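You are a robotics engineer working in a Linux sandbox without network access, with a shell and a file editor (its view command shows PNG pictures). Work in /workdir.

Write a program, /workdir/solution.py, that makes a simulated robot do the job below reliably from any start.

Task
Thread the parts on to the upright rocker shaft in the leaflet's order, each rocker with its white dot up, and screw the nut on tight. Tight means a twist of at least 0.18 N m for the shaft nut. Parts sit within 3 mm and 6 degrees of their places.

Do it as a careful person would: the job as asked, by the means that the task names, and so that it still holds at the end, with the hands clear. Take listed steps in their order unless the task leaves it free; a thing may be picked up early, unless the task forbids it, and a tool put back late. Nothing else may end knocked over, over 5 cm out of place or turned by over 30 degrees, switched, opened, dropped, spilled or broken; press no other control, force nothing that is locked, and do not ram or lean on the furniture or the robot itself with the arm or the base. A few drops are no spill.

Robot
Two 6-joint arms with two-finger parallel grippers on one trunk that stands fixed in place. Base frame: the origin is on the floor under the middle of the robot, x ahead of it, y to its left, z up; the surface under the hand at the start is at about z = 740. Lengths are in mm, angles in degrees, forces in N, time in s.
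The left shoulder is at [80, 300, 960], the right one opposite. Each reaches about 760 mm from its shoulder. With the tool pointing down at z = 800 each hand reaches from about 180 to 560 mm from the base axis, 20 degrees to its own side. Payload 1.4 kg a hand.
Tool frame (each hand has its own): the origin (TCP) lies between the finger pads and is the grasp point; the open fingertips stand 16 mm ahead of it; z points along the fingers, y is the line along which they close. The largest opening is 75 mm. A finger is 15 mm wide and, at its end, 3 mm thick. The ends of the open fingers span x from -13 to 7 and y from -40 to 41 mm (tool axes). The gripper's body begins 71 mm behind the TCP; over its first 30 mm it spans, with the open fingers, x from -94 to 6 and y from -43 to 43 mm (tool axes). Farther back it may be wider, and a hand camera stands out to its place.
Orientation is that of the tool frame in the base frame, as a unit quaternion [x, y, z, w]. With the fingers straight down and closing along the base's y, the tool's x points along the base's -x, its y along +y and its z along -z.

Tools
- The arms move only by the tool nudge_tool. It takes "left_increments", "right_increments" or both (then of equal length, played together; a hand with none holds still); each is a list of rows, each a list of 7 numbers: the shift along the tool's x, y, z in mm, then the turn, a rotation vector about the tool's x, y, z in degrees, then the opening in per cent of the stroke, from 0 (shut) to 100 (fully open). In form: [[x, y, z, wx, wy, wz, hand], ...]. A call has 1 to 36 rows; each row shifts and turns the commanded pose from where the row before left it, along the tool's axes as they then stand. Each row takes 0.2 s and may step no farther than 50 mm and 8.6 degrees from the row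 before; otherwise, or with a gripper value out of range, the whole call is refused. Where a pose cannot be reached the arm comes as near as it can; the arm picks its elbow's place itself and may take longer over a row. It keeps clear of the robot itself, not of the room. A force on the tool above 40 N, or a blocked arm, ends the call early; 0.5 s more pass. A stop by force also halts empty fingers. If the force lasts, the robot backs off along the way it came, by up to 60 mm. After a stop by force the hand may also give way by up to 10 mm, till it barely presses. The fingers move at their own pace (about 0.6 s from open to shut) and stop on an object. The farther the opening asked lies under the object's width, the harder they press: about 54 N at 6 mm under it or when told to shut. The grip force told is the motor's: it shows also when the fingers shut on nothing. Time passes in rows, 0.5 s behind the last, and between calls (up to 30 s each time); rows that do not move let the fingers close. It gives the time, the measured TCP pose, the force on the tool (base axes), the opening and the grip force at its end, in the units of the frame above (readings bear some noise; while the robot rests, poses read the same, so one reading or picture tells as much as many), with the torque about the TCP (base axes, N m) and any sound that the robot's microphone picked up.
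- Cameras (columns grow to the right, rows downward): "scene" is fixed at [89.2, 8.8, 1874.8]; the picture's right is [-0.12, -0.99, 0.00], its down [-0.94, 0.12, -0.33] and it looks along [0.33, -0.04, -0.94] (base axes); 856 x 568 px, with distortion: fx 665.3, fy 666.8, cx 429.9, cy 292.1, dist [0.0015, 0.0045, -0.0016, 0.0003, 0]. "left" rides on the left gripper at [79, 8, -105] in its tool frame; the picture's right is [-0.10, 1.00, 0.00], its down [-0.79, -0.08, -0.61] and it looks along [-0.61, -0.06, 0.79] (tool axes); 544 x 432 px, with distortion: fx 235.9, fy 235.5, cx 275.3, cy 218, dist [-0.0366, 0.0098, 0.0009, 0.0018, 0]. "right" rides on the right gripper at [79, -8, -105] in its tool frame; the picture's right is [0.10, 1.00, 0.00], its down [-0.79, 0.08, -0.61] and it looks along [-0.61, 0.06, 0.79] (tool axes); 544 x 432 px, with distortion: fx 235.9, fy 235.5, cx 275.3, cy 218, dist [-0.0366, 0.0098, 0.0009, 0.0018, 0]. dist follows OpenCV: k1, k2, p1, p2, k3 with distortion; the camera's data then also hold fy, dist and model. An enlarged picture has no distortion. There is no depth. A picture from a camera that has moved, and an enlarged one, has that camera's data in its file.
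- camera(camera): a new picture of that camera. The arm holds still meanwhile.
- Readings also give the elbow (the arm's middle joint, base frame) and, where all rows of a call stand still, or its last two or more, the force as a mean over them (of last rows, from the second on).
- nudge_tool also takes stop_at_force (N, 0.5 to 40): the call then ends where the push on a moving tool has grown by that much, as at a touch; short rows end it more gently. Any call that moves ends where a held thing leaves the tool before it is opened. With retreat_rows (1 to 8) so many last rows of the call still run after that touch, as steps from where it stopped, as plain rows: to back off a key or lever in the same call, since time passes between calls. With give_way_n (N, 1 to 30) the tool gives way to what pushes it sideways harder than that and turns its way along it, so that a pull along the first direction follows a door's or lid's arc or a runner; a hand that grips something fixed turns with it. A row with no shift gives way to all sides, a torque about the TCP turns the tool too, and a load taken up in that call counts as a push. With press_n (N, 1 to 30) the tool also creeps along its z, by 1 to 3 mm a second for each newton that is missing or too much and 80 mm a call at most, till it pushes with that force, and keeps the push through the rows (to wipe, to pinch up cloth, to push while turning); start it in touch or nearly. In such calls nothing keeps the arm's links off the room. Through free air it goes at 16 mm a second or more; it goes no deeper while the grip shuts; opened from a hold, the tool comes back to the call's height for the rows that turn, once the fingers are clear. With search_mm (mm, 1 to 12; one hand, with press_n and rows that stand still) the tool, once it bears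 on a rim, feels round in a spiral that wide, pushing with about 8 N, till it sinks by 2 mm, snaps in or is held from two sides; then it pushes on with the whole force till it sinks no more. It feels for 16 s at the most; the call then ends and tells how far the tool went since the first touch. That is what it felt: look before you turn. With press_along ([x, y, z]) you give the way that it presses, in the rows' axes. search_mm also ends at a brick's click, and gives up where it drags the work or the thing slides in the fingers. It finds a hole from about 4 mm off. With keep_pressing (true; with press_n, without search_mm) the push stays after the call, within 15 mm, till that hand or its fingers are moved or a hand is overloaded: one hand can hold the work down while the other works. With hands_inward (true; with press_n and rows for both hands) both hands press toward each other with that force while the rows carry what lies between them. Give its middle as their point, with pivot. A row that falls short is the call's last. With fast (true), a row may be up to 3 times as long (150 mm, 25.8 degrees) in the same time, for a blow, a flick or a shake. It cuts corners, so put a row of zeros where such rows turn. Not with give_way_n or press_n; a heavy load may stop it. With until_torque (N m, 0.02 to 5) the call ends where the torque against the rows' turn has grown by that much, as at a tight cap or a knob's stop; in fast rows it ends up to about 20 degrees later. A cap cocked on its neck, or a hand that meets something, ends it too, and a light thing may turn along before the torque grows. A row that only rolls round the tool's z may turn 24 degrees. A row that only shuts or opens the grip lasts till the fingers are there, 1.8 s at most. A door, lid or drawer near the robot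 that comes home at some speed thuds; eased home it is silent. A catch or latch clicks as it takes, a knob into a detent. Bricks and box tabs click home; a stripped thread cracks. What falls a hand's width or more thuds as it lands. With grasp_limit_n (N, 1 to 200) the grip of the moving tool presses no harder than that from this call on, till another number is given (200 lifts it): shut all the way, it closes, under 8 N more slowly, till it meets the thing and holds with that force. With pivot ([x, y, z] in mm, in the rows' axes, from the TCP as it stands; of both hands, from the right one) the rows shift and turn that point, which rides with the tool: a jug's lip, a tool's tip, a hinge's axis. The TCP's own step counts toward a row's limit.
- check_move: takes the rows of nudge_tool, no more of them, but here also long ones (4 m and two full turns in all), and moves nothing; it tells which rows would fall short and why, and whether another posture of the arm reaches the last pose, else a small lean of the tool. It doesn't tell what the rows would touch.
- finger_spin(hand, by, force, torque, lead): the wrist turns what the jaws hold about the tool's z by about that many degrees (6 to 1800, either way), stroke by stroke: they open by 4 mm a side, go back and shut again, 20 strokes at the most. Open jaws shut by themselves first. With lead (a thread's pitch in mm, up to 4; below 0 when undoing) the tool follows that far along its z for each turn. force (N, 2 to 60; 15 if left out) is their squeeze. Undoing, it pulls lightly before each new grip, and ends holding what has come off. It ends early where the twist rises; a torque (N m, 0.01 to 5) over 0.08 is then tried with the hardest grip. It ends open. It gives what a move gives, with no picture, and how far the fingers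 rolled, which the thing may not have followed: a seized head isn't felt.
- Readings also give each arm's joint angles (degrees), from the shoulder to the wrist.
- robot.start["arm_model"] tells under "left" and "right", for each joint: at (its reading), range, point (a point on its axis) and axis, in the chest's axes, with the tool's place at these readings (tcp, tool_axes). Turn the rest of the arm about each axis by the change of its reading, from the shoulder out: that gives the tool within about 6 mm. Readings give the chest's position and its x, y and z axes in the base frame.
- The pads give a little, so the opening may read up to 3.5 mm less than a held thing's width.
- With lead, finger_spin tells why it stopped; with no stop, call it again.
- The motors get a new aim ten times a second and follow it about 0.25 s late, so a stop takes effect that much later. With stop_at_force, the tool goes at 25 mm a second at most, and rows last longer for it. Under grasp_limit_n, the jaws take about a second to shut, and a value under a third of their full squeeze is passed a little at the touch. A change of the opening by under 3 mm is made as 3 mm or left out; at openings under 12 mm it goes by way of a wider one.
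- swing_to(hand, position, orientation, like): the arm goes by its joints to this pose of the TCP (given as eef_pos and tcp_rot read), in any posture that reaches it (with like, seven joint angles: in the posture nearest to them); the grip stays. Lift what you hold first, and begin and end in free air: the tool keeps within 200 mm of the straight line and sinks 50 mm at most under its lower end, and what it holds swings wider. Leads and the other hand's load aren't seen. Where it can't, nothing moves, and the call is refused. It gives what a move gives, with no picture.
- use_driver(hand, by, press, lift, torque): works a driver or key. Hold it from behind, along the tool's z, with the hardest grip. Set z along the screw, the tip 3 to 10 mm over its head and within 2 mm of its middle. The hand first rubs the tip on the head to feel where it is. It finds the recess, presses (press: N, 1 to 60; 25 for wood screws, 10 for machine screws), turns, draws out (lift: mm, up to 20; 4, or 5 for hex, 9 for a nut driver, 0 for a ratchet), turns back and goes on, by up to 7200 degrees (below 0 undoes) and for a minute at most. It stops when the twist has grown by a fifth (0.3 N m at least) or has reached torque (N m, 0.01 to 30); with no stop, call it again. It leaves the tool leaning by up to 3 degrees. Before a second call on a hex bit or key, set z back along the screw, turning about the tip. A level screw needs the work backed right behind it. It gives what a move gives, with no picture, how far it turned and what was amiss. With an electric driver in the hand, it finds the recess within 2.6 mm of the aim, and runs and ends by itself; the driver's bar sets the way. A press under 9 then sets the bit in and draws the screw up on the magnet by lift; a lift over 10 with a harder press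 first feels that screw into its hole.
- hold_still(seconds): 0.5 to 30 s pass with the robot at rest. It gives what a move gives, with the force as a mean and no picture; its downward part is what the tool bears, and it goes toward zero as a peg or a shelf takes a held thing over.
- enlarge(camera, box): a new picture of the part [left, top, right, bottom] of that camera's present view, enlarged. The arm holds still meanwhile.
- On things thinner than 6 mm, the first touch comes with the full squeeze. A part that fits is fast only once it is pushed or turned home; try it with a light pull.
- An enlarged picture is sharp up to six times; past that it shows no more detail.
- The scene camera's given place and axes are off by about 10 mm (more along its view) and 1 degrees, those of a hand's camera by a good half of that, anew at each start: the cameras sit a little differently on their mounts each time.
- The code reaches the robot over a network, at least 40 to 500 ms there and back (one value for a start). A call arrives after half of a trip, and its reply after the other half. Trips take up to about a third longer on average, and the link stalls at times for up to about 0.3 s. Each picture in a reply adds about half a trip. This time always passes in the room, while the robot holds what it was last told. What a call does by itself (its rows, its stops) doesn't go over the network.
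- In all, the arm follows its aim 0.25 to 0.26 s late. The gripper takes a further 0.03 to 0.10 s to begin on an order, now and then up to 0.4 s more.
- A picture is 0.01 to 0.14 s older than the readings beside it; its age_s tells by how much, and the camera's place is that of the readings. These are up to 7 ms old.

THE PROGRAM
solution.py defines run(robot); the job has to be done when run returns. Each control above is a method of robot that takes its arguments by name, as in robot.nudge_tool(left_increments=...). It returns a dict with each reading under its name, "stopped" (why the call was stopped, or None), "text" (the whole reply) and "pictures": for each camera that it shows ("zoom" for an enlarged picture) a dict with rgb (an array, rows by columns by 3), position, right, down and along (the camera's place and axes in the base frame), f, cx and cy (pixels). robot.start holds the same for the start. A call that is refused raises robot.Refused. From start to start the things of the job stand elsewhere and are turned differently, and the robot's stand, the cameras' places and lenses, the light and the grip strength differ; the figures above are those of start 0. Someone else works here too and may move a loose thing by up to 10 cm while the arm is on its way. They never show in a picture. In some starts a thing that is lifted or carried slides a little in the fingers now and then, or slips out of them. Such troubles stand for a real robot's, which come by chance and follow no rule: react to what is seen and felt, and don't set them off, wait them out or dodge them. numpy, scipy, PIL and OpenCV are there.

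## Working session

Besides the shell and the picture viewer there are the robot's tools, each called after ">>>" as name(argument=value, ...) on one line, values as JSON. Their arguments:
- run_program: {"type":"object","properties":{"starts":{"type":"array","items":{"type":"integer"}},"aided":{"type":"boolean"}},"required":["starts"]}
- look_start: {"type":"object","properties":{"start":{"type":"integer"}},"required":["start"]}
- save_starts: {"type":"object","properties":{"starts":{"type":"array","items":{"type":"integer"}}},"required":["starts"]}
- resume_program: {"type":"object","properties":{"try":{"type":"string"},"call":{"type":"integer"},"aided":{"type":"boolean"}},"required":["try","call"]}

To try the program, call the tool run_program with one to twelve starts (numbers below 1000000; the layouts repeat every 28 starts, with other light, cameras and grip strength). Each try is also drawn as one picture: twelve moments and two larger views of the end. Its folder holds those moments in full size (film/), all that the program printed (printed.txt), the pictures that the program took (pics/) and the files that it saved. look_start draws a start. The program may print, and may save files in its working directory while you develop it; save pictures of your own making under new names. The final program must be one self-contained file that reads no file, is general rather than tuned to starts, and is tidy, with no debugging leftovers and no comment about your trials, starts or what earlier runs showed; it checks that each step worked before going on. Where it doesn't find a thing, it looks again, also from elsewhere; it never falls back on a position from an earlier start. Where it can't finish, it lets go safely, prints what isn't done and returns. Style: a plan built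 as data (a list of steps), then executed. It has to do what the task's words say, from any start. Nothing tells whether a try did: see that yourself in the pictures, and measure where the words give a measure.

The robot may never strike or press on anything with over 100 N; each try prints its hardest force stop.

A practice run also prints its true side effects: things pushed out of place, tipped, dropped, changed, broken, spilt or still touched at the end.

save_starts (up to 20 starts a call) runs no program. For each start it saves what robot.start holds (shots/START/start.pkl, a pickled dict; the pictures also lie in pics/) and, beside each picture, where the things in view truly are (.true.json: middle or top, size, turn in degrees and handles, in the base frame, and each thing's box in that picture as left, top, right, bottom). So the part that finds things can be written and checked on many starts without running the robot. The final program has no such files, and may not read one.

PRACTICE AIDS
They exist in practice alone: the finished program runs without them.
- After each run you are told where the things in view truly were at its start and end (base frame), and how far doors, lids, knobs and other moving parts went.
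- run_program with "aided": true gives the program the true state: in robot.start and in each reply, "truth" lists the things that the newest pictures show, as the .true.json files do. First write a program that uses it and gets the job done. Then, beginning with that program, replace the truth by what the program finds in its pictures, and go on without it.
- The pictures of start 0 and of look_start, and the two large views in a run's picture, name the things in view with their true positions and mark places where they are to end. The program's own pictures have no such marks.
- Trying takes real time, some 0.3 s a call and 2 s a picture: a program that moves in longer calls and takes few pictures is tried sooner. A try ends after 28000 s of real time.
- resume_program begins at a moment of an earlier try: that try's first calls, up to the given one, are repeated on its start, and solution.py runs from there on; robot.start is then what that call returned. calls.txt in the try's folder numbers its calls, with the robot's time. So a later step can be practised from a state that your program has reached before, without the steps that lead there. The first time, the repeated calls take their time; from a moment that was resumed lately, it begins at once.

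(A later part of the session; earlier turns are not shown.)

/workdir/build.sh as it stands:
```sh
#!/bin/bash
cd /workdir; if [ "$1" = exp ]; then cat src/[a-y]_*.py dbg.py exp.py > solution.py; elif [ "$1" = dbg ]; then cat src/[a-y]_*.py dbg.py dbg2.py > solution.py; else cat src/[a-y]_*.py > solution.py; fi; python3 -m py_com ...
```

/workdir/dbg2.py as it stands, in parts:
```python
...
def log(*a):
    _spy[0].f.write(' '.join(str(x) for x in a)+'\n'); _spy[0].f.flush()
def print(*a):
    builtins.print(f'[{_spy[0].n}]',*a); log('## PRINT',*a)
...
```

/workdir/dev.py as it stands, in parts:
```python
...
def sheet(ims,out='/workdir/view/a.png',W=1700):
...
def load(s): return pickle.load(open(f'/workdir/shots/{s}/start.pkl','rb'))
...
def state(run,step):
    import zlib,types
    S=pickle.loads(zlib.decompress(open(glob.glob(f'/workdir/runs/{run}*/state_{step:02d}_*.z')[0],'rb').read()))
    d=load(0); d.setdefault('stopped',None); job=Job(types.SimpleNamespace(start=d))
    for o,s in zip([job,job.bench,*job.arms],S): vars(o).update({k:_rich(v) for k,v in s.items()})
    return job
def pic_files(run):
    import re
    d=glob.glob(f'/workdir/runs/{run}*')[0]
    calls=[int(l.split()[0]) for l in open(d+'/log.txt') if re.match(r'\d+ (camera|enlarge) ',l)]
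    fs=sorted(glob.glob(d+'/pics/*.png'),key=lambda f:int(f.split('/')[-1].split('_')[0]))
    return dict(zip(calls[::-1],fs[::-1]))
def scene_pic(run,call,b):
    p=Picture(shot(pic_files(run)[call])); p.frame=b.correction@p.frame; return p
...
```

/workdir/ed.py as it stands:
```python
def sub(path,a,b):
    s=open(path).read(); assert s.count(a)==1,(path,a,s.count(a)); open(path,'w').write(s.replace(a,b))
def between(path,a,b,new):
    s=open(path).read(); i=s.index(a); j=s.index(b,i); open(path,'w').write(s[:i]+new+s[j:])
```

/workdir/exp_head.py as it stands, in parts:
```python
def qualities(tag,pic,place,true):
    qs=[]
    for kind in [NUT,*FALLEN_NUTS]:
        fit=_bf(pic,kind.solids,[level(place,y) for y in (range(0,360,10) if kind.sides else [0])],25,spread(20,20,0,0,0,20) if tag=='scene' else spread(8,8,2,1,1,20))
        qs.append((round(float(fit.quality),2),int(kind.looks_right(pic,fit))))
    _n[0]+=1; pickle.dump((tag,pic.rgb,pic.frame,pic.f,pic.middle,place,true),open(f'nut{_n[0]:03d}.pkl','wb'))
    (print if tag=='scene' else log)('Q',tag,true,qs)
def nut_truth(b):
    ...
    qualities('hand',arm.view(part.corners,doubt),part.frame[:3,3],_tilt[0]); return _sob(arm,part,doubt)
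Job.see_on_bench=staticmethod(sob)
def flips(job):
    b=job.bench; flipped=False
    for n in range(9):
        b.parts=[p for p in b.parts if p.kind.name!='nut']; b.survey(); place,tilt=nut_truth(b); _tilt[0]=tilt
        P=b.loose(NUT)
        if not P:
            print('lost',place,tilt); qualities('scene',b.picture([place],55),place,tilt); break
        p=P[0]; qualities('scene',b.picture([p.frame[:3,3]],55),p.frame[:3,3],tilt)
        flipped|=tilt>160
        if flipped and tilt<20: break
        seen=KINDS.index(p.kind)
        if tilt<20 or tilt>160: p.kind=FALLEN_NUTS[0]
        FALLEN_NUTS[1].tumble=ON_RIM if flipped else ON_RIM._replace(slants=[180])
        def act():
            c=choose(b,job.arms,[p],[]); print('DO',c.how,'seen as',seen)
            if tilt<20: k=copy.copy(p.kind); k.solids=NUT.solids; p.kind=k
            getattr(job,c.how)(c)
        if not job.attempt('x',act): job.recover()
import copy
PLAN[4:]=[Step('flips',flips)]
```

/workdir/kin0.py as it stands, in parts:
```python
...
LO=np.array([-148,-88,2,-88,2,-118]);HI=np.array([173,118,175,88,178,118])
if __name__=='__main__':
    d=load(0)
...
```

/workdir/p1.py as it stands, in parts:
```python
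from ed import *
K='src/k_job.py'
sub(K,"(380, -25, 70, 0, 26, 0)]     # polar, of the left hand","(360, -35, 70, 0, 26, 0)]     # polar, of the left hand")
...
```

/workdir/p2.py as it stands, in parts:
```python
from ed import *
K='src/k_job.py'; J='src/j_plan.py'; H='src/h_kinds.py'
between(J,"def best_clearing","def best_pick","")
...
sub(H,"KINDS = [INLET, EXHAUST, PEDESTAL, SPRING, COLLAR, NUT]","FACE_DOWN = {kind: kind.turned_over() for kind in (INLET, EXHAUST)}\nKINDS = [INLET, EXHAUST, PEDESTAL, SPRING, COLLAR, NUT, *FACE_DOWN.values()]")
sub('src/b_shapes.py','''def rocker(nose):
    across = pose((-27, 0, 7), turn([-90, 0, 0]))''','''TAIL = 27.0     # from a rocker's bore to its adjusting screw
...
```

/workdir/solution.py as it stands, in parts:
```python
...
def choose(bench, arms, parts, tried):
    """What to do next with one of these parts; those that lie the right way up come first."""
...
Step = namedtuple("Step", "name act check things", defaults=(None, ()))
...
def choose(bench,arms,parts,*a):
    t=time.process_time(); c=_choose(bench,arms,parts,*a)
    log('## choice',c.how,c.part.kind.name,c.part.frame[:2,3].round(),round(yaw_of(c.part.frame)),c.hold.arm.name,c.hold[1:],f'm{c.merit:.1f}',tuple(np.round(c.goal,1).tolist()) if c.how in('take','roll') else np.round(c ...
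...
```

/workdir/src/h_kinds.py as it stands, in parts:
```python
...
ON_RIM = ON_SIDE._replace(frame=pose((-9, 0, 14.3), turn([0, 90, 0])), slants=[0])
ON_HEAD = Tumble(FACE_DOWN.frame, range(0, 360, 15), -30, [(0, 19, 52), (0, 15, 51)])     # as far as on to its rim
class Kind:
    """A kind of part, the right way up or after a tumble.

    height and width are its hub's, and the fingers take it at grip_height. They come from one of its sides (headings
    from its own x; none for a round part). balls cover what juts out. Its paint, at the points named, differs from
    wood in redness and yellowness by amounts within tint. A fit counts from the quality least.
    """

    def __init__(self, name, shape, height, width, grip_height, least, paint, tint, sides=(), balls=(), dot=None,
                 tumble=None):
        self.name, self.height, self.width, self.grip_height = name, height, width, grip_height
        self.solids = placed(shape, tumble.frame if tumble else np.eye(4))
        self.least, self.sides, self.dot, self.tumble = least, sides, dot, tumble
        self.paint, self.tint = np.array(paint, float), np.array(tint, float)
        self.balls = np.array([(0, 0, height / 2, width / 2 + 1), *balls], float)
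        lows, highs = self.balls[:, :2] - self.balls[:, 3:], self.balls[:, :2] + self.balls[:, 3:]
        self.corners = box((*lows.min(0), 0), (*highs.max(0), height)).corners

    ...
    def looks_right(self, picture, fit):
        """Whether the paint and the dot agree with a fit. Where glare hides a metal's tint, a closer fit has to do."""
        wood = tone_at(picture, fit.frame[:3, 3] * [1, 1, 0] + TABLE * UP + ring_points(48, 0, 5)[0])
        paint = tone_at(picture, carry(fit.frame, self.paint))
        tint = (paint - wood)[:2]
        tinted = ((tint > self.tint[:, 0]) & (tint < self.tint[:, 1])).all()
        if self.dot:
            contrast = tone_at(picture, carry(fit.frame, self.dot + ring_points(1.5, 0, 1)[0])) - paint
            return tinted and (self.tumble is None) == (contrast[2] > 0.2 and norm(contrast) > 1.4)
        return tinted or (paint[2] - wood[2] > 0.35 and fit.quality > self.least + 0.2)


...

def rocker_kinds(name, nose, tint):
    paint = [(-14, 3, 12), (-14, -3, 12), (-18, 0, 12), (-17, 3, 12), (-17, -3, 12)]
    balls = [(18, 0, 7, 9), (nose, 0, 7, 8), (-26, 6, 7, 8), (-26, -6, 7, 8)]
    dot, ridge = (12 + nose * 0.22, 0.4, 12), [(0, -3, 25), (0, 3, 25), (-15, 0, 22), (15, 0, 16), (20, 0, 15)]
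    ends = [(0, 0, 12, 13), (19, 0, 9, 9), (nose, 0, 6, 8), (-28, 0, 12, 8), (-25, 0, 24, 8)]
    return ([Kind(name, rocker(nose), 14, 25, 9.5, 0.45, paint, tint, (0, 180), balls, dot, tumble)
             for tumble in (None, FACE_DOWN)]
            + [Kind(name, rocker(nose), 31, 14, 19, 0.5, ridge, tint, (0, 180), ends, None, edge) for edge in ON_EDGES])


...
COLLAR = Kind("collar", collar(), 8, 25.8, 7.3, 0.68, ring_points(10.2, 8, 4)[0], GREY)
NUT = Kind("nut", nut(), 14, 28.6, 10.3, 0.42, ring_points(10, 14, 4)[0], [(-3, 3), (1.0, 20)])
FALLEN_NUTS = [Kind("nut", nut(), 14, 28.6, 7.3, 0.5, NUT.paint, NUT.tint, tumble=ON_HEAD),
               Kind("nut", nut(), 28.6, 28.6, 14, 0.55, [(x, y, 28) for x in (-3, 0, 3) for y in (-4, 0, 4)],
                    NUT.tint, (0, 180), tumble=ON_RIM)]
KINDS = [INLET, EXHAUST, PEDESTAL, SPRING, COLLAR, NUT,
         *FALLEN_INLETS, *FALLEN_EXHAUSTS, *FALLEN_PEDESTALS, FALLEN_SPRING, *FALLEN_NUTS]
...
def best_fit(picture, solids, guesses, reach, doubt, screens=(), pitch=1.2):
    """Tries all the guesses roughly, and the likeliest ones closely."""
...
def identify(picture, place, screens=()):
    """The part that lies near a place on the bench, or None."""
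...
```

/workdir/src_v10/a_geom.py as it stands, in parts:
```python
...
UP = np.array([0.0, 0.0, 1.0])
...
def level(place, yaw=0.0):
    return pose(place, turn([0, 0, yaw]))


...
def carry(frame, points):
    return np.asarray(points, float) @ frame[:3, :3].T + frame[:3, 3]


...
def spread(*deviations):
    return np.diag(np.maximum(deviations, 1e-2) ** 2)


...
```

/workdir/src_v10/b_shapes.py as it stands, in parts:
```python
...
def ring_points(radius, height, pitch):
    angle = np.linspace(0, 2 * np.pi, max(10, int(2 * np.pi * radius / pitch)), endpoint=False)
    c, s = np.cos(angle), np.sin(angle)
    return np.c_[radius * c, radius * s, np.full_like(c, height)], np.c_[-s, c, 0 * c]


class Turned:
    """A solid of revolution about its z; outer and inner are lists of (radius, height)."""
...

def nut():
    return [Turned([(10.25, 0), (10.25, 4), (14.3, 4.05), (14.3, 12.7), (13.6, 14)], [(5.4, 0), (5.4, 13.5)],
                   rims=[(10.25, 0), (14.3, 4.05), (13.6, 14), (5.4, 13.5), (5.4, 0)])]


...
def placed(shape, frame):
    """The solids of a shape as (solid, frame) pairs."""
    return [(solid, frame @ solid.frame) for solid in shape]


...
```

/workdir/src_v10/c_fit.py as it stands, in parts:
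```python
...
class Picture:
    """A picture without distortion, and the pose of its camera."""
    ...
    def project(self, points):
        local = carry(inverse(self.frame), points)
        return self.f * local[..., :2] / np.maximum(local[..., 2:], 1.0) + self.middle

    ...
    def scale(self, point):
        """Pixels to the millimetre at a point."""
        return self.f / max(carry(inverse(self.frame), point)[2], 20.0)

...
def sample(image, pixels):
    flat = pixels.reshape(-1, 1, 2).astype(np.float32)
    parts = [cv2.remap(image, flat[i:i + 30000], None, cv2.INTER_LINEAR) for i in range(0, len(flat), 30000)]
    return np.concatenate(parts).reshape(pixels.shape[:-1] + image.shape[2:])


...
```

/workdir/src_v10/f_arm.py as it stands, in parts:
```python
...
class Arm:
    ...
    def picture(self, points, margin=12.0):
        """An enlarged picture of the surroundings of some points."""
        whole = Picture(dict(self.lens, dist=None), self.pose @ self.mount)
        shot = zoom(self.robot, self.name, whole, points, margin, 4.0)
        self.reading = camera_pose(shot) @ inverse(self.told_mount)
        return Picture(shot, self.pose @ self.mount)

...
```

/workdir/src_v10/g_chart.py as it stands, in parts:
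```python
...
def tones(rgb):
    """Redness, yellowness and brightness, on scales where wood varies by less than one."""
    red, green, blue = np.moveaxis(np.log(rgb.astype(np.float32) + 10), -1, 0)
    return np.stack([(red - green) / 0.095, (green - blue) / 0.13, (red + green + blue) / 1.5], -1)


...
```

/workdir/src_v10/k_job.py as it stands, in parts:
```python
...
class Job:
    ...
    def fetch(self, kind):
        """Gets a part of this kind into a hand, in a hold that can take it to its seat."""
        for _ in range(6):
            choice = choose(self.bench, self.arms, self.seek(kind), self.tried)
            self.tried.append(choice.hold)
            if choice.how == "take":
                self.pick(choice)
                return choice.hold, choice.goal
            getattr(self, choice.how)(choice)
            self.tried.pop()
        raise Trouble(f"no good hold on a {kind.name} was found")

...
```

>>> run_program(starts=[1017,1001,1007], aided=true)

```text
start 1017: the program ran to its end; ended at 379 s after 123 calls; force stops 0; side effects: none; picture: runs/081_start1017/film.png
truly, at the start (base frame, mm): inlet rocker middle [436.0, -27.0, 747.0], turned -11.0 degrees; shaft pedestal middle [424.0, 88.0, 749.0], turned 128.0 degrees; exhaust rocker middle [302.0, -415.0, 747.0], turned -175.0 degrees; spacer spring middle [413.0, -231.0, 750.0], turned -126.0 degrees; inlet rocker middle [328.0, 109.0, 747.0], turned -30.0 degrees; shaft pedestal middle [530.0, -5.0, 749.0], turned -129.0 degrees; exhaust rocker middle [625.0, -350.0, 747.0], turned -175.0 degrees; spacer spring middle [275.0, -120.0, 750.0], turned 34.0 degrees; inlet rocker middle [433.0, -298.0, 747.0], turned 54.0 degrees; shaft pedestal middle [531.0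, 105.0, 749.0], turned -73.0 degrees; exhaust rocker middle [260.0, -257.0, 747.0], turned -58.0 degrees; end collar middle [336.0, 9.0, 744.0], turned 131.0 degrees; shaft nut middle [498.0, -144.0, 747.0], turned 81.0 degrees; new nozzle middle [435.0, -480.0, 767.0], turned 90.0 degrees; new spacer middle [345.0, -480.0, 746.0], turned 90.0 degrees; rusty spacer middle [535.0, -480.0, 746.0], turned 90.0 degrees
truly, at the end (base frame, mm): 
truly, parts that move: right spares cupboard door turns from 0 (shut) to 105 (open) degrees: 0 at the start, 0 to 0 on the way, 0 at the end
[52] Q scene 0 [(0.84, 1), (0.51, 1), (0.49, 1)]
[52] DO lay seen as 5
[75] Q scene 0 [(0.88, 1), (0.46, 1), (0.39, 1)]
[75] DO roll seen as 5
[101] Q scene 90 [(0.3, 0), (0.36, 1), (0.75, 0)]
[101] DO roll seen as 16
[123] Q scene 153 [(0.86, 1), (0.7, 1), (0.42, 1)]
[123] DO take seen as 5
Traceback (most recent call last):
  File "solution.py", line 2123, in attempt
    act(*things)
    ~~~^^^^^^^^^
  File "solution.py", line 2325, in flips
    if not job.attempt('x',act): job.recover()
           ~~~~~~~~~~~^^^^^^^^^
  File "solution.py", line 2123, in attempt
    act(*things)
    ~~~^^^^^^^^^
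  File "solution.py", line 2324, in act
    getattr(job,c.how)(c)
    ~~~~~~~^^^^^^^^^^^
AttributeError: 'Job' object has no attribute 'take'
[123] cpu 167

start 1001: the program ran to its end; ended at 391 s after 163 calls; force stops 0; side effects: none; picture: runs/081_start1001/film.png
truly, at the start (base frame, mm): inlet rocker middle [280.0, -168.0, 747.0], turned 158.0 degrees; shaft pedestal middle [276.0, 186.0, 749.0], turned 129.0 degrees; exhaust rocker middle [523.0, -23.0, 747.0], turned 136.0 degrees; spacer spring middle [308.0, 23.0, 750.0], turned 31.0 degrees; inlet rocker middle [437.0, 257.0, 747.0], turned -144.0 degrees; shaft pedestal middle [586.0, -179.0, 749.0], turned -103.0 degrees; exhaust rocker middle [378.0, -72.0, 747.0], turned -22.0 degrees; spacer spring middle [522.0, -201.0, 750.0], turned -28.0 degrees; inlet rocker middle [446.0, 160.0, 747.0], turned -84.0 degrees; shaft pedestal middle [544.0, 239.0, 749.0], turned 44.0 degrees; exhaust rocker middle [546.0, 58.0, 747.0], turned -177.0 degrees; end collar middle [320.0, 82.0, 744.0], turned -105.0 degrees; shaft nut middle [479.0, -113.0, 747.0], turned 102.0 degrees; new nozzle middle [435.0, -330.0, 767.0], turned 90.0 degrees; new spacer middle [345.0, -330.0, 746.0], turned 90.0 degrees; rusty spacer middle [535.0, -330.0, 746.0], turned 90.0 degrees
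truly, at the end (base frame, mm): inlet rocker middle [280.0, -168.0, 747.0], turned 158.0 degrees; shaft pedestal middle [276.0, 186.0, 749.0], turned 129.0 degrees; exhaust rocker middle [523.0, -23.0, 747.0], turned 136.0 degrees; spacer spring middle [308.0, 23.0, 750.0], turned 31.0 degrees; inlet rocker middle [437.0, 257.0, 747.0], turned -144.0 degrees; shaft pedestal middle [586.0, -179.0, 749.0], turned -103.0 degrees; exhaust rocker middle [378.0, -72.0, 747.0], turned -22.0 degrees; spacer spring middle [522.0, -201.0, 750.0], turned -28.0 degrees; inlet rocker middle [446.0, 160.0, 747.0], turned -84.0 degrees; shaft pedestal middle [544.0, 239.0, 749.0], turned 44.0 degrees; exhaust rocker middle [546.0, 58.0, 747.0], turned -177.0 degrees; end collar middle [320.0, 82.0, 744.0], turned -105.0 degrees; shaft nut middle [339.0, 242.0, 747.0], turned 105.0 degrees; new spacer middle [345.0, -330.0, 746.0], turned 90.0 degrees; right spares cupboard door middle [479.0, 688.0, 920.0], turned to 0.0 degrees (shut 0.0, open 105.0)
truly, parts that move: right spares cupboard door turns from 0 (shut) to 105 (open) degrees: 0 at the start, 0 to 0 on the way, 0 at the end
[49] Q scene 0 [(0.85, 1), (0.43, 1), (0.39, 1)]
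[49] DO lay seen as 5
[72] Q scene 0 [(0.89, 1), (0.33, 1), (0.38, 1)]
[72] DO roll seen as 5
[97] Q scene 90 [(0.41, 1), (0.47, 1), (0.83, 1)]
[97] DO roll seen as 16
[118] Q scene 180 [(0.89, 1), (0.75, 1), (0.47, 1)]
[118] DO roll seen as 5
[143] Q scene 90 [(0.45, 1), (0.5, 1), (0.72, 1)]
[143] DO roll seen as 16
[163] Q scene 0 [(0.92, 1), (0.36, 1), (0.38, 1)]
[163] cpu 147

start 1007: the program ran to its end; ended at 339 s after 121 calls; force stops 0; side effects: none; picture: runs/081_start1007/film.png
truly, at the start (base frame, mm): inlet rocker middle [378.0, -43.0, 747.0], turned -169.0 degrees; shaft pedestal middle [541.0, 30.0, 749.0], turned -162.0 degrees; exhaust rocker middle [271.0, -36.0, 747.0], turned -132.0 degrees; spacer spring middle [538.0, 169.0, 750.0], turned -82.0 degrees; inlet rocker middle [300.0, 266.0, 747.0], turned 15.0 degrees; shaft pedestal middle [359.0, -150.0, 749.0], turned 97.0 degrees; exhaust rocker middle [332.0, -245.0, 747.0], turned 96.0 degrees; spacer spring middle [357.0, 150.0, 750.0], turned -124.0 degrees; inlet rocker middle [439.0, 258.0, 747.0], turned -68.0 degrees; shaft pedestal middle [290.0, 66.0, 749.0], turned -44.0 degrees; exhaust rocker middle [499.0, -97.0, 747.0], turned 178.0 degrees; end collar middle [590.0, 175.0, 744.0], turned 100.0 degrees; shaft nut middle [491.0, 178.0, 747.0], turned 68.0 degrees; new nozzle middle [435.0, -330.0, 767.0], turned 90.0 degrees; new spacer middle [345.0, -330.0, 746.0], turned 90.0 degrees; rusty spacer middle [535.0, -330.0, 746.0], turned 90.0 degrees
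truly, at the end (base frame, mm): 
truly, parts that move: right spares cupboard door turns from 0 (shut) to 105 (open) degrees: 0 at the start, 0 to 0 on the way, 0 at the end
[50] Q scene 0 [(0.77, 1), (0.41, 1), (0.34, 1)]
[50] DO lay seen as 5
[72] Q scene 0 [(0.7, 1), (0.33, 0), (0.27, 0)]
[72] DO roll seen as 5
[99] Q scene 90 [(0.41, 1), (0.44, 1), (0.6, 1)]
[99] DO roll seen as 16
[121] Q scene 153 [(0.75, 1), (0.52, 0), (0.3, 1)]
[121] DO take seen as 5
Traceback (most recent call last):
  File "solution.py", line 2123, in attempt
    act(*things)
    ~~~^^^^^^^^^
  File "solution.py", line 2325, in flips
    if not job.attempt('x',act): job.recover()
           ~~~~~~~~~~~^^^^^^^^^
  File "solution.py", line 2123, in attempt
    act(*things)
    ~~~^^^^^^^^^
  File "solution.py", line 2324, in act
    getattr(job,c.how)(c)
    ~~~~~~~^^^^^^^^^^^
AttributeError: 'Job' object has no attribute 'take'
[121] cpu 135
```

```bash
cd /workdir && cat > t98.py <<'E'
from dev import *
def nutpics(pat):
    for f in sorted(glob.glob(f'runs/{pat}/nut*.pkl')):
        tag,rgb,frame,F,mid,place,true=pickle.load(open(f,'rb'))
        yield f,tag,Picture(dict(rgb=rgb,f=F,cx=mid[0],cy=mid[1]),frame),place,true
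if __name__=='__main__':
    ims=[]
    for f,tag,p,place,true in nutpics('081*'):
        if true<100 and tag=='hand': continue
        u,v=p.project(place+8*UP).astype(int); r=int(26*p.scale(place)); im=cv2.resize(p.rgb[max(v-r,0):v+r,max(u-r,0):u+r,::-1],(170,170)); cv2.putText(im,f'{f[14:18]} {true}',(2,12),0,.45,(255,255,255)); ims.append(im)
    sheet(ims,W=1190)
E
python3 t98.py; grep "^Q hand" runs/081_start1001/log.txt
```

```text
Q hand 0 [(0.89, 1), (0.49, 1), (0.46, 1)]
Q hand 0 [(0.82, 1), (0.4, 1), (0.41, 1)]
Q hand 0 [(0.67, 1), (0.3, 1), (0.25, 0)]
Q hand 0 [(0.79, 1), (0.38, 1), (0.25, 1)]
Q hand 90 [(0.38, 1), (0.37, 1), (0.75, 1)]
Q hand 90 [(0.26, 1), (0.3, 1), (0.74, 1)]
Q hand 180 [(0.74, 1), (0.52, 1), (0.33, 0)]
Q hand 180 [(0.61, 1), (0.48, 1), (0.33, 1)]
Q hand 90 [(0.34, 1), (0.35, 1), (0.67, 1)]
Q hand 90 [(0.31, 1), (0.36, 1), (0.72, 1)]
```

View /workdir/view/a.png

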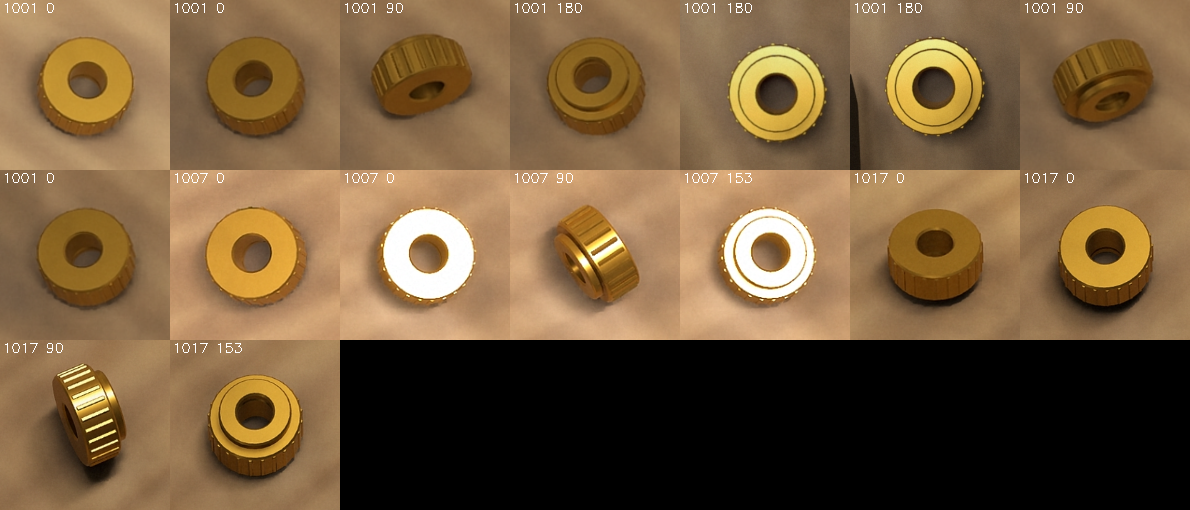

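```bash
cd /workdir && cat > t99.py <<'E'
from t98 import *
import re
from multiprocessing import Pool
def ringed(picture, frame):
    spokes = ring_points(1, 0, 2*np.pi/72.1)[0][:, None] * np.arange(7.5, 12.6, 0.2)[:, None] + 14 * UP
    light = tones(sample(picture.rgb, picture.project(carry(frame, spokes))))[..., 2].reshape(18, 4, -1).mean(1)
    banks = np.minimum(np.maximum.accumulate(light, 1), np.maximum.accumulate(light[:, ::-1], 1)[:, ::-1])
    return np.percentile((banks - light).max(1), 35)
def both(p,place,tag='scene'):
    o=[]
    for kind in (NUT,FALLEN_NUTS[0],FALLEN_NUTS[1]):
        fit=best_fit(p,kind.solids,[level(place,y) for y in (range(0,360,10) if kind.sides else [0])],25,spread(20,20,0,0,0,20) if tag=='scene' else spread(8,8,2,1,1,20)); o+=[fit.quality,ringed(p,fit.frame)]
    return o[:5]
def one(d):
    run=d.split('/')[1]; out=[]
    try: pf=pic_files(run); b=state(run,4).bench
    except Exception: return out
    last=None
    for l in open(d+'/log.txt'):
        m=re.match(r"(\d+) enlarge (.*scene)?",l)
        if m: last=int(m[1]) if m[2] else None
        m=re.match(r"## lump \[ *(-?\d+)\. +(-?\d+)\.\] \('nut'",l)
        if m and last in pf and len(out)<2: out.append((run,both(scene_pic(run,last,b),np.array([int(m[1]),int(m[2]),740.]))))
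    return out
if __name__=='__main__':
    for f,tag,p,place,true in nutpics('081*'):
        if true>100: print(f[14:18],tag,true,np.array(both(p,place,tag)))
    A=np.array([both(p,place,tag) for f,tag,p,place,true in nutpics('0[78]*') if true<20]); print('exp upright',len(A),A.min(0),A.max(0))
    R=sum(Pool(4).map(one,sorted(glob.glob('runs/0[3-6]*')+glob.glob('runs/07[0-7]*'))),[])
    A=np.array([r[1] for r in R]); print(len(A),len({r[0][4:] for r in R}),'min',A.min(0),'med',np.median(A,0),'max',A.max(0))
    for r in sorted(R,key=lambda r:-r[1][1])[:5]+sorted(R,key=lambda r:r[1][0]-r[1][4])[:4]: print(r[0],np.array(r[1]))
E
time python3 t99.py
```

```text
1001 scene 180 [0.89 0.48 0.75 0.48 0.47]
1001 hand 180 [0.74 1.38 0.52 1.44 0.38]
1001 hand 180 [0.61 1.87 0.48 1.84 0.37]
1007 scene 153 [0.75 1.   0.52 0.97 0.3 ]
1017 scene 153 [0.86 1.45 0.7  1.55 0.42]
exp upright 83 [0.24 0.   0.17 0.   0.18] [0.96 0.06 0.64 0.08 0.59]
28 17 min [0.66 0.   0.3  0.   0.24] med [0.78 0.01 0.39 0.01 0.37] max [0.86 0.05 0.48 0.05 0.49]
073_start513 [0.74 0.05 0.4  0.04 0.39]
073_start516 [0.78 0.04 0.38 0.05 0.39]
077_start1017 [0.84 0.04 0.48 0.05 0.49]
073_start513 [0.71 0.04 0.4  0.04 0.42]
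074_start513 [0.73 0.03 0.42 0.03 0.39]
073_start513 [0.71 0.04 0.4  0.04 0.42]
074_start513 [0.73 0.03 0.42 0.03 0.39]
073_start513 [0.74 0.05 0.4  0.04 0.39]
077_start1017 [0.84 0.04 0.48 0.05 0.49]
real	0m19.723s
user	0m22.584s
sys	0m0.634s
```

```bash
cd /workdir && cat > t100.py <<'E'
from t98 import *
P=[x for x in nutpics('081*') if x[4]>45]
def model(a,b,c):
    return [Turned([(10.25, 0), (10.25, 4), (14.3, 4.05), (14.3, 12.7), (13.6, 14)], [(5.4, 0), (5.4, 13.5)], rims=[(a, 0), (b, 4.0), (13.6, 14), (5.4, 13.5), (c, 0)])]
for a,b,c in [(10.25,14.3,5.4),(10.25,13.7,5.4),(10.25,13.4,5.4),(10,13.7,5.4),(10.5,13.7,5.4),(10.25,13.7,5.7),(10.25,13.7,5.2)]:
    q=[]
    for f,tag,p,place,true in P:
        S=placed(model(a,b,c),ON_HEAD.frame if true>100 else ON_RIM.frame)
        q.append(best_fit(p,S,[level(place,y) for y in (range(0,360,10) if true<100 else [0])],25,spread(20,20,0,0,0,20) if tag=='scene' else spread(8,8,2,1,1,20)).quality)
    print(a,b,c,np.array(q))
print([(x[1],x[4]) for x in P])
E
python3 t100.py
```

```text
10.25 14.3 5.4 [0.83 0.77 0.74 0.76 0.52 0.46 0.71 0.68 0.71 0.6  0.75 0.83 0.51 0.74 0.73 0.84 0.71]
10.25 13.7 5.4 [0.84 0.87 0.86 0.79 0.8  0.67 0.68 0.61 0.63 0.56 0.86 0.9  0.74 0.83 0.84 0.92 0.85]
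10.25 13.4 5.4 [0.84 0.87 0.86 0.78 0.82 0.87 0.66 0.64 0.63 0.57 0.86 0.9  0.8  0.83 0.84 0.92 0.67]
10 13.7 5.4 [0.86 0.88 0.88 0.76 0.53 0.47 0.62 0.61 0.6  0.56 0.88 0.92 0.71 0.85 0.86 0.94 0.58]
10.5 13.7 5.4 [0.86 0.83 0.87 0.83 0.83 0.84 0.69 0.66 0.69 0.58 0.86 0.89 0.83 0.84 0.83 0.89 0.77]
10.25 13.7 5.7 [0.84 0.87 0.86 0.81 0.83 0.64 0.67 0.64 0.71 0.58 0.86 0.9  0.86 0.83 0.84 0.92 0.85]
10.25 13.7 5.2 [0.84 0.87 0.86 0.76 0.79 0.7  0.68 0.61 0.53 0.57 0.86 0.9  0.75 0.83 0.84 0.92 0.79]
[('scene', 90), ('hand', 90), ('hand', 90), ('scene', 180), ('hand', 180), ('hand', 180), ('scene', 90), ('hand', 90), ('hand', 90), ('scene', 90), ('hand', 90), ('hand', 90), ('scene', 153), ('scene', 90), ('hand', 90), ('hand', 90), ('scene', 153)]
```

```bash
cd /workdir && python3 - <<'E'
from ed import sub
sub('src/b_shapes.py','def nut():','def nut(boss=10.25, brim=14.3):')
sub('src/b_shapes.py','rims=[(10.25, 0), (14.3, 4.05), (13.6, 14)','rims=[(boss, 0), (brim, 4), (13.6, 14)')
sub('src/h_kinds.py','''wood in redness and yellowness by amounts within tint. A fit counts from the quality least.
''','''wood in redness and yellowness by amounts within tint. A fit counts from the quality least. A dot marks a part's
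    top, a boss its underside.
''')
sub('src/h_kinds.py','''                 tumble=None):''','''                 tumble=None, boss=False):''')
sub('src/h_kinds.py','self.least, self.sides, self.dot, self.tumble = least, sides, dot, tumble','self.least, self.sides, self.dot, self.tumble, self.boss = least, sides, dot, tumble, boss')
sub('src/h_kinds.py','''        """Whether the paint and the dot agree with a fit. Where glare hides a metal's tint, a closer fit has to do."""
''','''        """Whether paint, dot and boss agree with a fit. Where glare hides a metal's tint, a closer fit has to do."""
        if self.boss and shows_boss(picture, fit.frame, self.height) == (self.tumble is None):
            return False
''')
sub('src/h_kinds.py','''def rocker_kinds(''','''def shows_boss(picture, frame, height):
    """Whether the edge of a boss draws a dark ring on the face at this height."""
    spokes = ring_points(1, 0, np.pi / 36.1)[0][:, None] * np.arange(7.5, 12.6, 0.2)[:, None] + height * UP
    light = tones(sample(picture.rgb, picture.project(carry(frame, spokes))))[..., 2].reshape(18, 4, -1).mean(1)
    banks = np.minimum(np.maximum.accumulate(light, 1), np.maximum.accumulate(light[:, ::-1], 1)[:, ::-1])
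    return np.percentile((banks - light).max(1), 35) > 0.25


def rocker_kinds(''')
sub('src/h_kinds.py','[(-3, 3), (1.0, 20)])','[(-3, 3), (1.0, 20)], boss=True)')
sub('src/h_kinds.py','''[Kind("nut", nut(), 14, 28.6, 7.3, 0.5, NUT.paint, NUT.tint, tumble=ON_HEAD),
               Kind("nut", nut(), 28.6, 28.6, 14, 0.55, [(x, y, 28) for x in (-3, 0, 3) for y in (-4, 0, 4)],
''','''[Kind("nut", nut(10.4, 13.5), 14, 28.6, 7.3, 0.5, NUT.paint, NUT.tint, tumble=ON_HEAD, boss=True),
               Kind("nut", nut(10.4, 13.9), 28.6, 28.6, 14, 0.45, [(0, y, 28 - y * y / 24) for y in range(-10, 11)],
''')
sub('src/k_job.py','''        for _ in range(6):
            choice = choose(''','''        for _ in range(8):
            choice = choose(''')
sub('exp_head.py','flipped|=tilt>160','flipped|=tilt>130')
sub('exp_head.py','if tilt<20 or tilt>160: p.kind','if tilt<20: p.kind')
E
cat > t101.py <<'E'
from t98 import *
from collections import Counter
C=Counter()
for f,tag,p,place,true in nutpics('0[78]*'):
    if tag=='scene':
        r=identify(p,place); C[true,r and KINDS.index(r.kind)]+=1
print(C)
E
python3 t101.py; awk 'length>120{print FILENAME": "FNR}' src/*.py; ./build.sh dbg; cat exp_head.py >> solution.py
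```

```text
Counter({(0, 5): 30, (90, 16): 4, (153, 15): 2, (180, 15): 1})
```

```bash
cd /workdir && python3 - <<'E'
from ed import sub
sub('exp_head.py','if flipped and tilt<20: break','if flipped: FALLEN_NUTS[1].tumble=ON_RIM; break')
sub('exp_head.py',"PLAN[4:]=[Step('flips',flips)]","PLAN[3]=Step('flips',flips)")
sub('exp_head.py',"(print if tag=='scene' else log)","log")
sub('exp_head.py',"print('DO'","log('DO'")
sub('exp_head.py',"Job.see_on_bench=staticmethod(sob)\n","")
E
./build.sh dbg; cat exp_head.py >> solution.py
```

```text
(no output)
```

>>> run_program(starts=[1017,1007,1003,393], aided=true)

```text
start 1017: the program ran to its end; ended at 3126 s after 1187 calls; force stops 0; side effects: none; picture: runs/082_start1017/film.png
truly, at the start (base frame, mm): inlet rocker middle [436.0, -27.0, 747.0], turned -11.0 degrees; shaft pedestal middle [424.0, 88.0, 749.0], turned 128.0 degrees; exhaust rocker middle [302.0, -415.0, 747.0], turned -175.0 degrees; spacer spring middle [413.0, -231.0, 750.0], turned -126.0 degrees; inlet rocker middle [328.0, 109.0, 747.0], turned -30.0 degrees; shaft pedestal middle [530.0, -5.0, 749.0], turned -129.0 degrees; exhaust rocker middle [625.0, -350.0, 747.0], turned -175.0 degrees; spacer spring middle [275.0, -120.0, 750.0], turned 34.0 degrees; inlet rocker middle [433.0, -298.0, 747.0], turned 54.0 degrees; shaft pedestal middle [531.0, 105.0, 749.0], turned -73.0 degrees; exhaust rocker middle [260.0, -257.0, 747.0], turned -58.0 degrees; end collar middle [336.0, 9.0, 744.0], turned 131.0 degrees; shaft nut middle [498.0, -144.0, 747.0], turned 81.0 degrees; new nozzle middle [435.0, -480.0, 767.0], turned 90.0 degrees; new spacer middle [345.0, -480.0, 746.0], turned 90.0 degrees; rusty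 spacer middle [535.0, -480.0, 746.0], turned 90.0 degrees
truly, at the end (base frame, mm): inlet rocker middle [406.0, -112.0, 777.0], turned -89.0 degrees; shaft pedestal middle [396.0, -110.0, 925.0], turned -90.0 degrees; exhaust rocker middle [405.0, -114.0, 941.0], turned -89.0 degrees; spacer spring middle [405.0, -110.0, 826.0], turned -137.0 degrees; inlet rocker middle [406.0, -113.0, 843.0], turned -90.0 degrees; shaft pedestal middle [396.0, -110.0, 793.0], turned -90.0 degrees; exhaust rocker middle [406.0, -114.0, 875.0], turned -91.0 degrees; spacer spring middle [406.0, -110.0, 892.0], turned -36.0 degrees; inlet rocker middle [405.0, -113.0, 909.0], turned -91.0 degrees; shaft pedestal middle [396.0, -110.0, 859.0], turned -90.0 degrees; exhaust rocker middle [406.0, -115.0, 809.0], turned -89.0 degrees; end collar middle [405.0, -110.0, 951.0], turned 59.0 degrees; shaft nut middle [405.0, -110.0, 962.0], turned -103.0 degrees; new spacer middle [345.0, -480.0, 746.0], turned 90.0 degrees; right spares cupboard door middle [479.0, 538.0, 920.0], turned to 0.0 degrees (shut 0.0, open 105.0); new nozzle middle [435.0, -480.0, 767.0], turned 90.0 degrees
truly, parts that move: right spares cupboard door turns from 0 (shut) to 105 (open) degrees: 0 at the start, 0 to 0 on the way, 0 at the end
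[96] lost [268.  55. 740.] 90
[721] start the nut on its thread: no good hold on a nut was found
[736] start the nut on its thread: the left hand was stopped: stopped in row 7 (left hand): the held thing left the tool; the commanded pose is now the measured one
[775] start the nut on its thread: the right hand was stopped: stopped in row 6 (right hand): the held thing left the tool; the commanded pose is now the measured one
[940] start the nut on its thread: no good hold on a nut was found
[1047] start the nut on its thread: the left hand was stopped: stopped in row 7 (left hand): the held thing left the tool; the commanded pose is now the measured one
[1187] cpu 756

start 1007: the program ran to its end; ended at 1687 s after 719 calls; force stops 0; side effects: none; picture: runs/082_start1007/film.png
truly, at the start (base frame, mm): inlet rocker middle [378.0, -43.0, 747.0], turned -169.0 degrees; shaft pedestal middle [541.0, 30.0, 749.0], turned -162.0 degrees; exhaust rocker middle [271.0, -36.0, 747.0], turned -132.0 degrees; spacer spring middle [538.0, 169.0, 750.0], turned -82.0 degrees; inlet rocker middle [300.0, 266.0, 747.0], turned 15.0 degrees; shaft pedestal middle [359.0, -150.0, 749.0], turned 97.0 degrees; exhaust rocker middle [332.0, -245.0, 747.0], turned 96.0 degrees; spacer spring middle [357.0, 150.0, 750.0], turned -124.0 degrees; inlet rocker middle [439.0, 258.0, 747.0], turned -68.0 degrees; shaft pedestal middle [290.0, 66.0, 749.0], turned -44.0 degrees; exhaust rocker middle [499.0, -97.0, 747.0], turned 178.0 degrees; end collar middle [590.0, 175.0, 744.0], turned 100.0 degrees; shaft nut middle [491.0, 178.0, 747.0], turned 68.0 degrees; new nozzle middle [435.0, -330.0, 767.0], turned 90.0 degrees; new spacer middle [345.0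, -330.0, 746.0], turned 90.0 degrees; rusty spacer middle [535.0, -330.0, 746.0], turned 90.0 degrees
truly, at the end (base frame, mm): inlet rocker middle [406.0, 38.0, 843.0], turned -90.0 degrees; shaft pedestal middle [396.0, 40.0, 859.0], turned -90.0 degrees; exhaust rocker middle [406.0, 36.0, 941.0], turned -90.0 degrees; inlet rocker middle [405.0, 37.0, 909.0], turned -90.0 degrees; shaft pedestal middle [396.0, 40.0, 925.0], turned -90.0 degrees; exhaust rocker middle [406.0, 36.0, 875.0], turned -90.0 degrees; spacer spring middle [405.0, 40.0, 826.0], turned -173.0 degrees; inlet rocker middle [405.0, 38.0, 777.0], turned -90.0 degrees; shaft pedestal middle [395.0, 40.0, 793.0], turned -89.0 degrees; exhaust rocker middle [406.0, 36.0, 809.0], turned -89.0 degrees; end collar middle [406.0, 40.0, 952.0], turned 16.0 degrees; shaft nut middle [405.0, 40.0, 963.0], turned 36.0 degrees; new spacer middle [345.0, -330.0, 746.0], turned 90.0 degrees; right spares cupboard door middle [479.0, 688.0, 920.0], turned to 0.0 degrees (shut 0.0, open 105.0)
truly, parts that move: right spares cupboard door turns from 0 (shut) to 105 (open) degrees: 0 at the start, 0 to 0 on the way, 0 at the end
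[120] thread on a blue inlet rocker: the blue inlet rocker is not where it lay
[719] cpu 322

start 1003: the program ran to its end; ended at 6036 s after 2470 calls; force stops 0; side effects: none; picture: runs/082_start1003/film.png
truly, at the start (base frame, mm): inlet rocker middle [606.0, -245.0, 747.0], turned 95.0 degrees; shaft pedestal middle [452.0, -129.0, 749.0], turned -173.0 degrees; exhaust rocker middle [399.0, -235.0, 747.0], turned 30.0 degrees; spacer spring middle [686.0, -309.0, 750.0], turned 41.0 degrees; inlet rocker middle [333.0, -420.0, 747.0], turned 125.0 degrees; shaft pedestal middle [383.0, -583.0, 749.0], turned 11.0 degrees; exhaust rocker middle [240.0, -320.0, 747.0], turned 174.0 degrees; spacer spring middle [439.0, -430.0, 750.0], turned -47.0 degrees; inlet rocker middle [592.0, -360.0, 747.0], turned -115.0 degrees; shaft pedestal middle [410.0, -486.0, 749.0], turned -33.0 degrees; exhaust rocker middle [250.0, -533.0, 747.0], turned 148.0 degrees; end collar middle [271.0, -206.0, 744.0], turned -177.0 degrees; shaft nut middle [291.0, -474.0, 747.0], turned -56.0 degrees; new nozzle middle [145.0, -612.0, 767.0], turned 45.0 degrees; rusty spacer middle [216.0, -682.0, 746.0], turned 45.0 degrees; sooty nozzle middle [166.0, -746.0, 767.0], turned 45.0 degrees
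truly, at the end (base frame, mm): inlet rocker middle [384.0, -330.0, 909.0], turned -133.0 degrees; shaft pedestal middle [378.0, -323.0, 859.0], turned -132.0 degrees; exhaust rocker middle [383.0, -332.0, 941.0], turned -131.0 degrees; spacer spring middle [385.0, -329.0, 892.0], turned 0.0 degrees; inlet rocker middle [384.0, -331.0, 777.0], turned -136.0 degrees; shaft pedestal middle [379.0, -323.0, 925.0], turned -132.0 degrees; exhaust rocker middle [383.0, -332.0, 809.0], turned -135.0 degrees; spacer spring middle [386.0, -329.0, 826.0], turned -81.0 degrees; inlet rocker middle [384.0, -331.0, 843.0], turned -133.0 degrees; shaft pedestal middle [379.0, -322.0, 793.0], turned -134.0 degrees; exhaust rocker middle [383.0, -333.0, 875.0], turned -131.0 degrees; end collar middle [385.0, -329.0, 952.0], turned 44.0 degrees; shaft nut middle [474.0, -154.0, 754.0], turned 17.0 degrees; new spacer middle [81.0, -548.0, 746.0], turned 45.0 degrees; new nozzle middle [145.0, -612.0, 767.0], turned 45.0 degrees; rusty spacer middle [216.0, -682.0, 746.0], turned 45.0 degrees
truly, parts that move: right spares cupboard door turns from 0 (shut) to 105 (open) degrees: 0 at the start, 0 to 0 on the way, 0 at the end
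[810] start the nut on its thread: no good hold on a nut was found
[961] start the nut on its thread: no good hold on a nut was found
[1116] start the nut on its thread: no good hold on a nut was found
[1264] start the nut on its thread: no good hold on a nut was found
[1417] start the nut on its thread: no good hold on a nut was found
[1561] start the nut on its thread: the right hand was stopped: row 6 (row 6: the arm would meet the robot's body; short by 4.0 mm and 0.0 degrees)
[1713] start the nut on its thread: no good hold on a nut was found
[1863] start the nut on its thread: no good hold on a nut was found
[2014] start the nut on its thread: no good hold on a nut was found
[2161] start the nut on its thread: no good hold on a nut was found
[2312] start the nut on its thread: no good hold on a nut was found
[2463] start the nut on its thread: no good hold on a nut was found
[2470] Not done: start the nut on its thread, screw the nut on tight
[2470] cpu 1688

start 393: the program ran to its end; ended at 2928 s after 1089 calls; force stops 0; side effects: none; picture: runs/082_start393/film.png
truly, at the start (base frame, mm): inlet rocker middle [328.0, -122.0, 747.0], turned 132.0 degrees; shaft pedestal middle [619.0, -9.0, 749.0], turned 156.0 degrees; exhaust rocker middle [390.0, -262.0, 747.0], turned 1.0 degrees; spacer spring middle [364.0, 125.0, 750.0], turned -72.0 degrees; inlet rocker middle [527.0, 100.0, 747.0], turned 99.0 degrees; shaft pedestal middle [402.0, -357.0, 749.0], turned -149.0 degrees; exhaust rocker middle [513.0, -189.0, 747.0], turned -13.0 degrees; spacer spring middle [414.0, -168.0, 750.0], turned 9.0 degrees; inlet rocker middle [464.0, 54.0, 747.0], turned 90.0 degrees; shaft pedestal middle [692.0, 101.0, 749.0], turned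 -168.0 degrees; exhaust rocker middle [586.0, -106.0, 747.0], turned 84.0 degrees; end collar middle [355.0, 78.0, 744.0], turned -51.0 degrees; shaft nut middle [347.0, -16.0, 747.0], turned -24.0 degrees; new spacer middle [395.0, -430.0, 746.0], turned 90.0 degrees; new nozzle middle [485.0, -430.0, 767.0], turned 90.0 degrees; rusty spacer middle [585.0, -430.0, 746.0], turned 90.0 degrees
truly, at the end (base frame, mm): inlet rocker middle [456.0, -62.0, 777.0], turned -89.0 degrees; shaft pedestal middle [446.0, -60.0, 859.0], turned -94.0 degrees; exhaust rocker middle [455.0, -65.0, 875.0], turned -94.0 degrees; spacer spring middle [455.0, -60.0, 891.0], turned -153.0 degrees; inlet rocker middle [455.0, -62.0, 843.0], turned -92.0 degrees; shaft pedestal middle [446.0, -59.0, 924.0], turned -97.0 degrees; exhaust rocker middle [456.0, -64.0, 809.0], turned -91.0 degrees; spacer spring middle [455.0, -60.0, 826.0], turned -28.0 degrees; inlet rocker middle [455.0, -62.0, 908.0], turned -95.0 degrees; shaft pedestal middle [446.0, -61.0, 793.0], turned -89.0 degrees; exhaust rocker middle [455.0, -64.0, 940.0], turned -97.0 degrees; end collar middle [456.0, -60.0, 951.0], turned -123.0 degrees; shaft nut middle [455.0, -60.0, 962.0], turned -96.0 degrees; new spacer middle [395.0, -430.0, 746.0], turned 90.0 degrees
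truly, parts that move: right spares cupboard door turns from 0 (shut) to 105 (open) degrees: 0 at the start, 0 to 0 on the way, 0 at the end
[81] x: the left hand was stopped: stopped in row 13 (left hand): the arm was blocked (forearm on something outside); the commanded pose is now the measured one
[121] x: the left hand was stopped: stopped in row 8 (left hand): the arm was blocked; the commanded pose is now the measured one
[161] x: the left hand was stopped: stopped in row 13 (left hand): the arm was blocked (forearm on something outside); the commanded pose is now the measured one
[233] lost [ 306. -295.  740.] 180
[726] thread on a blue inlet rocker: the right hand was stopped: stopped in row 6 (right hand): the held thing left the tool; the commanded pose is now the measured one
[827] thread on a red exhaust rocker: the red exhaust rocker is not where it lay
[1089] cpu 1142
```

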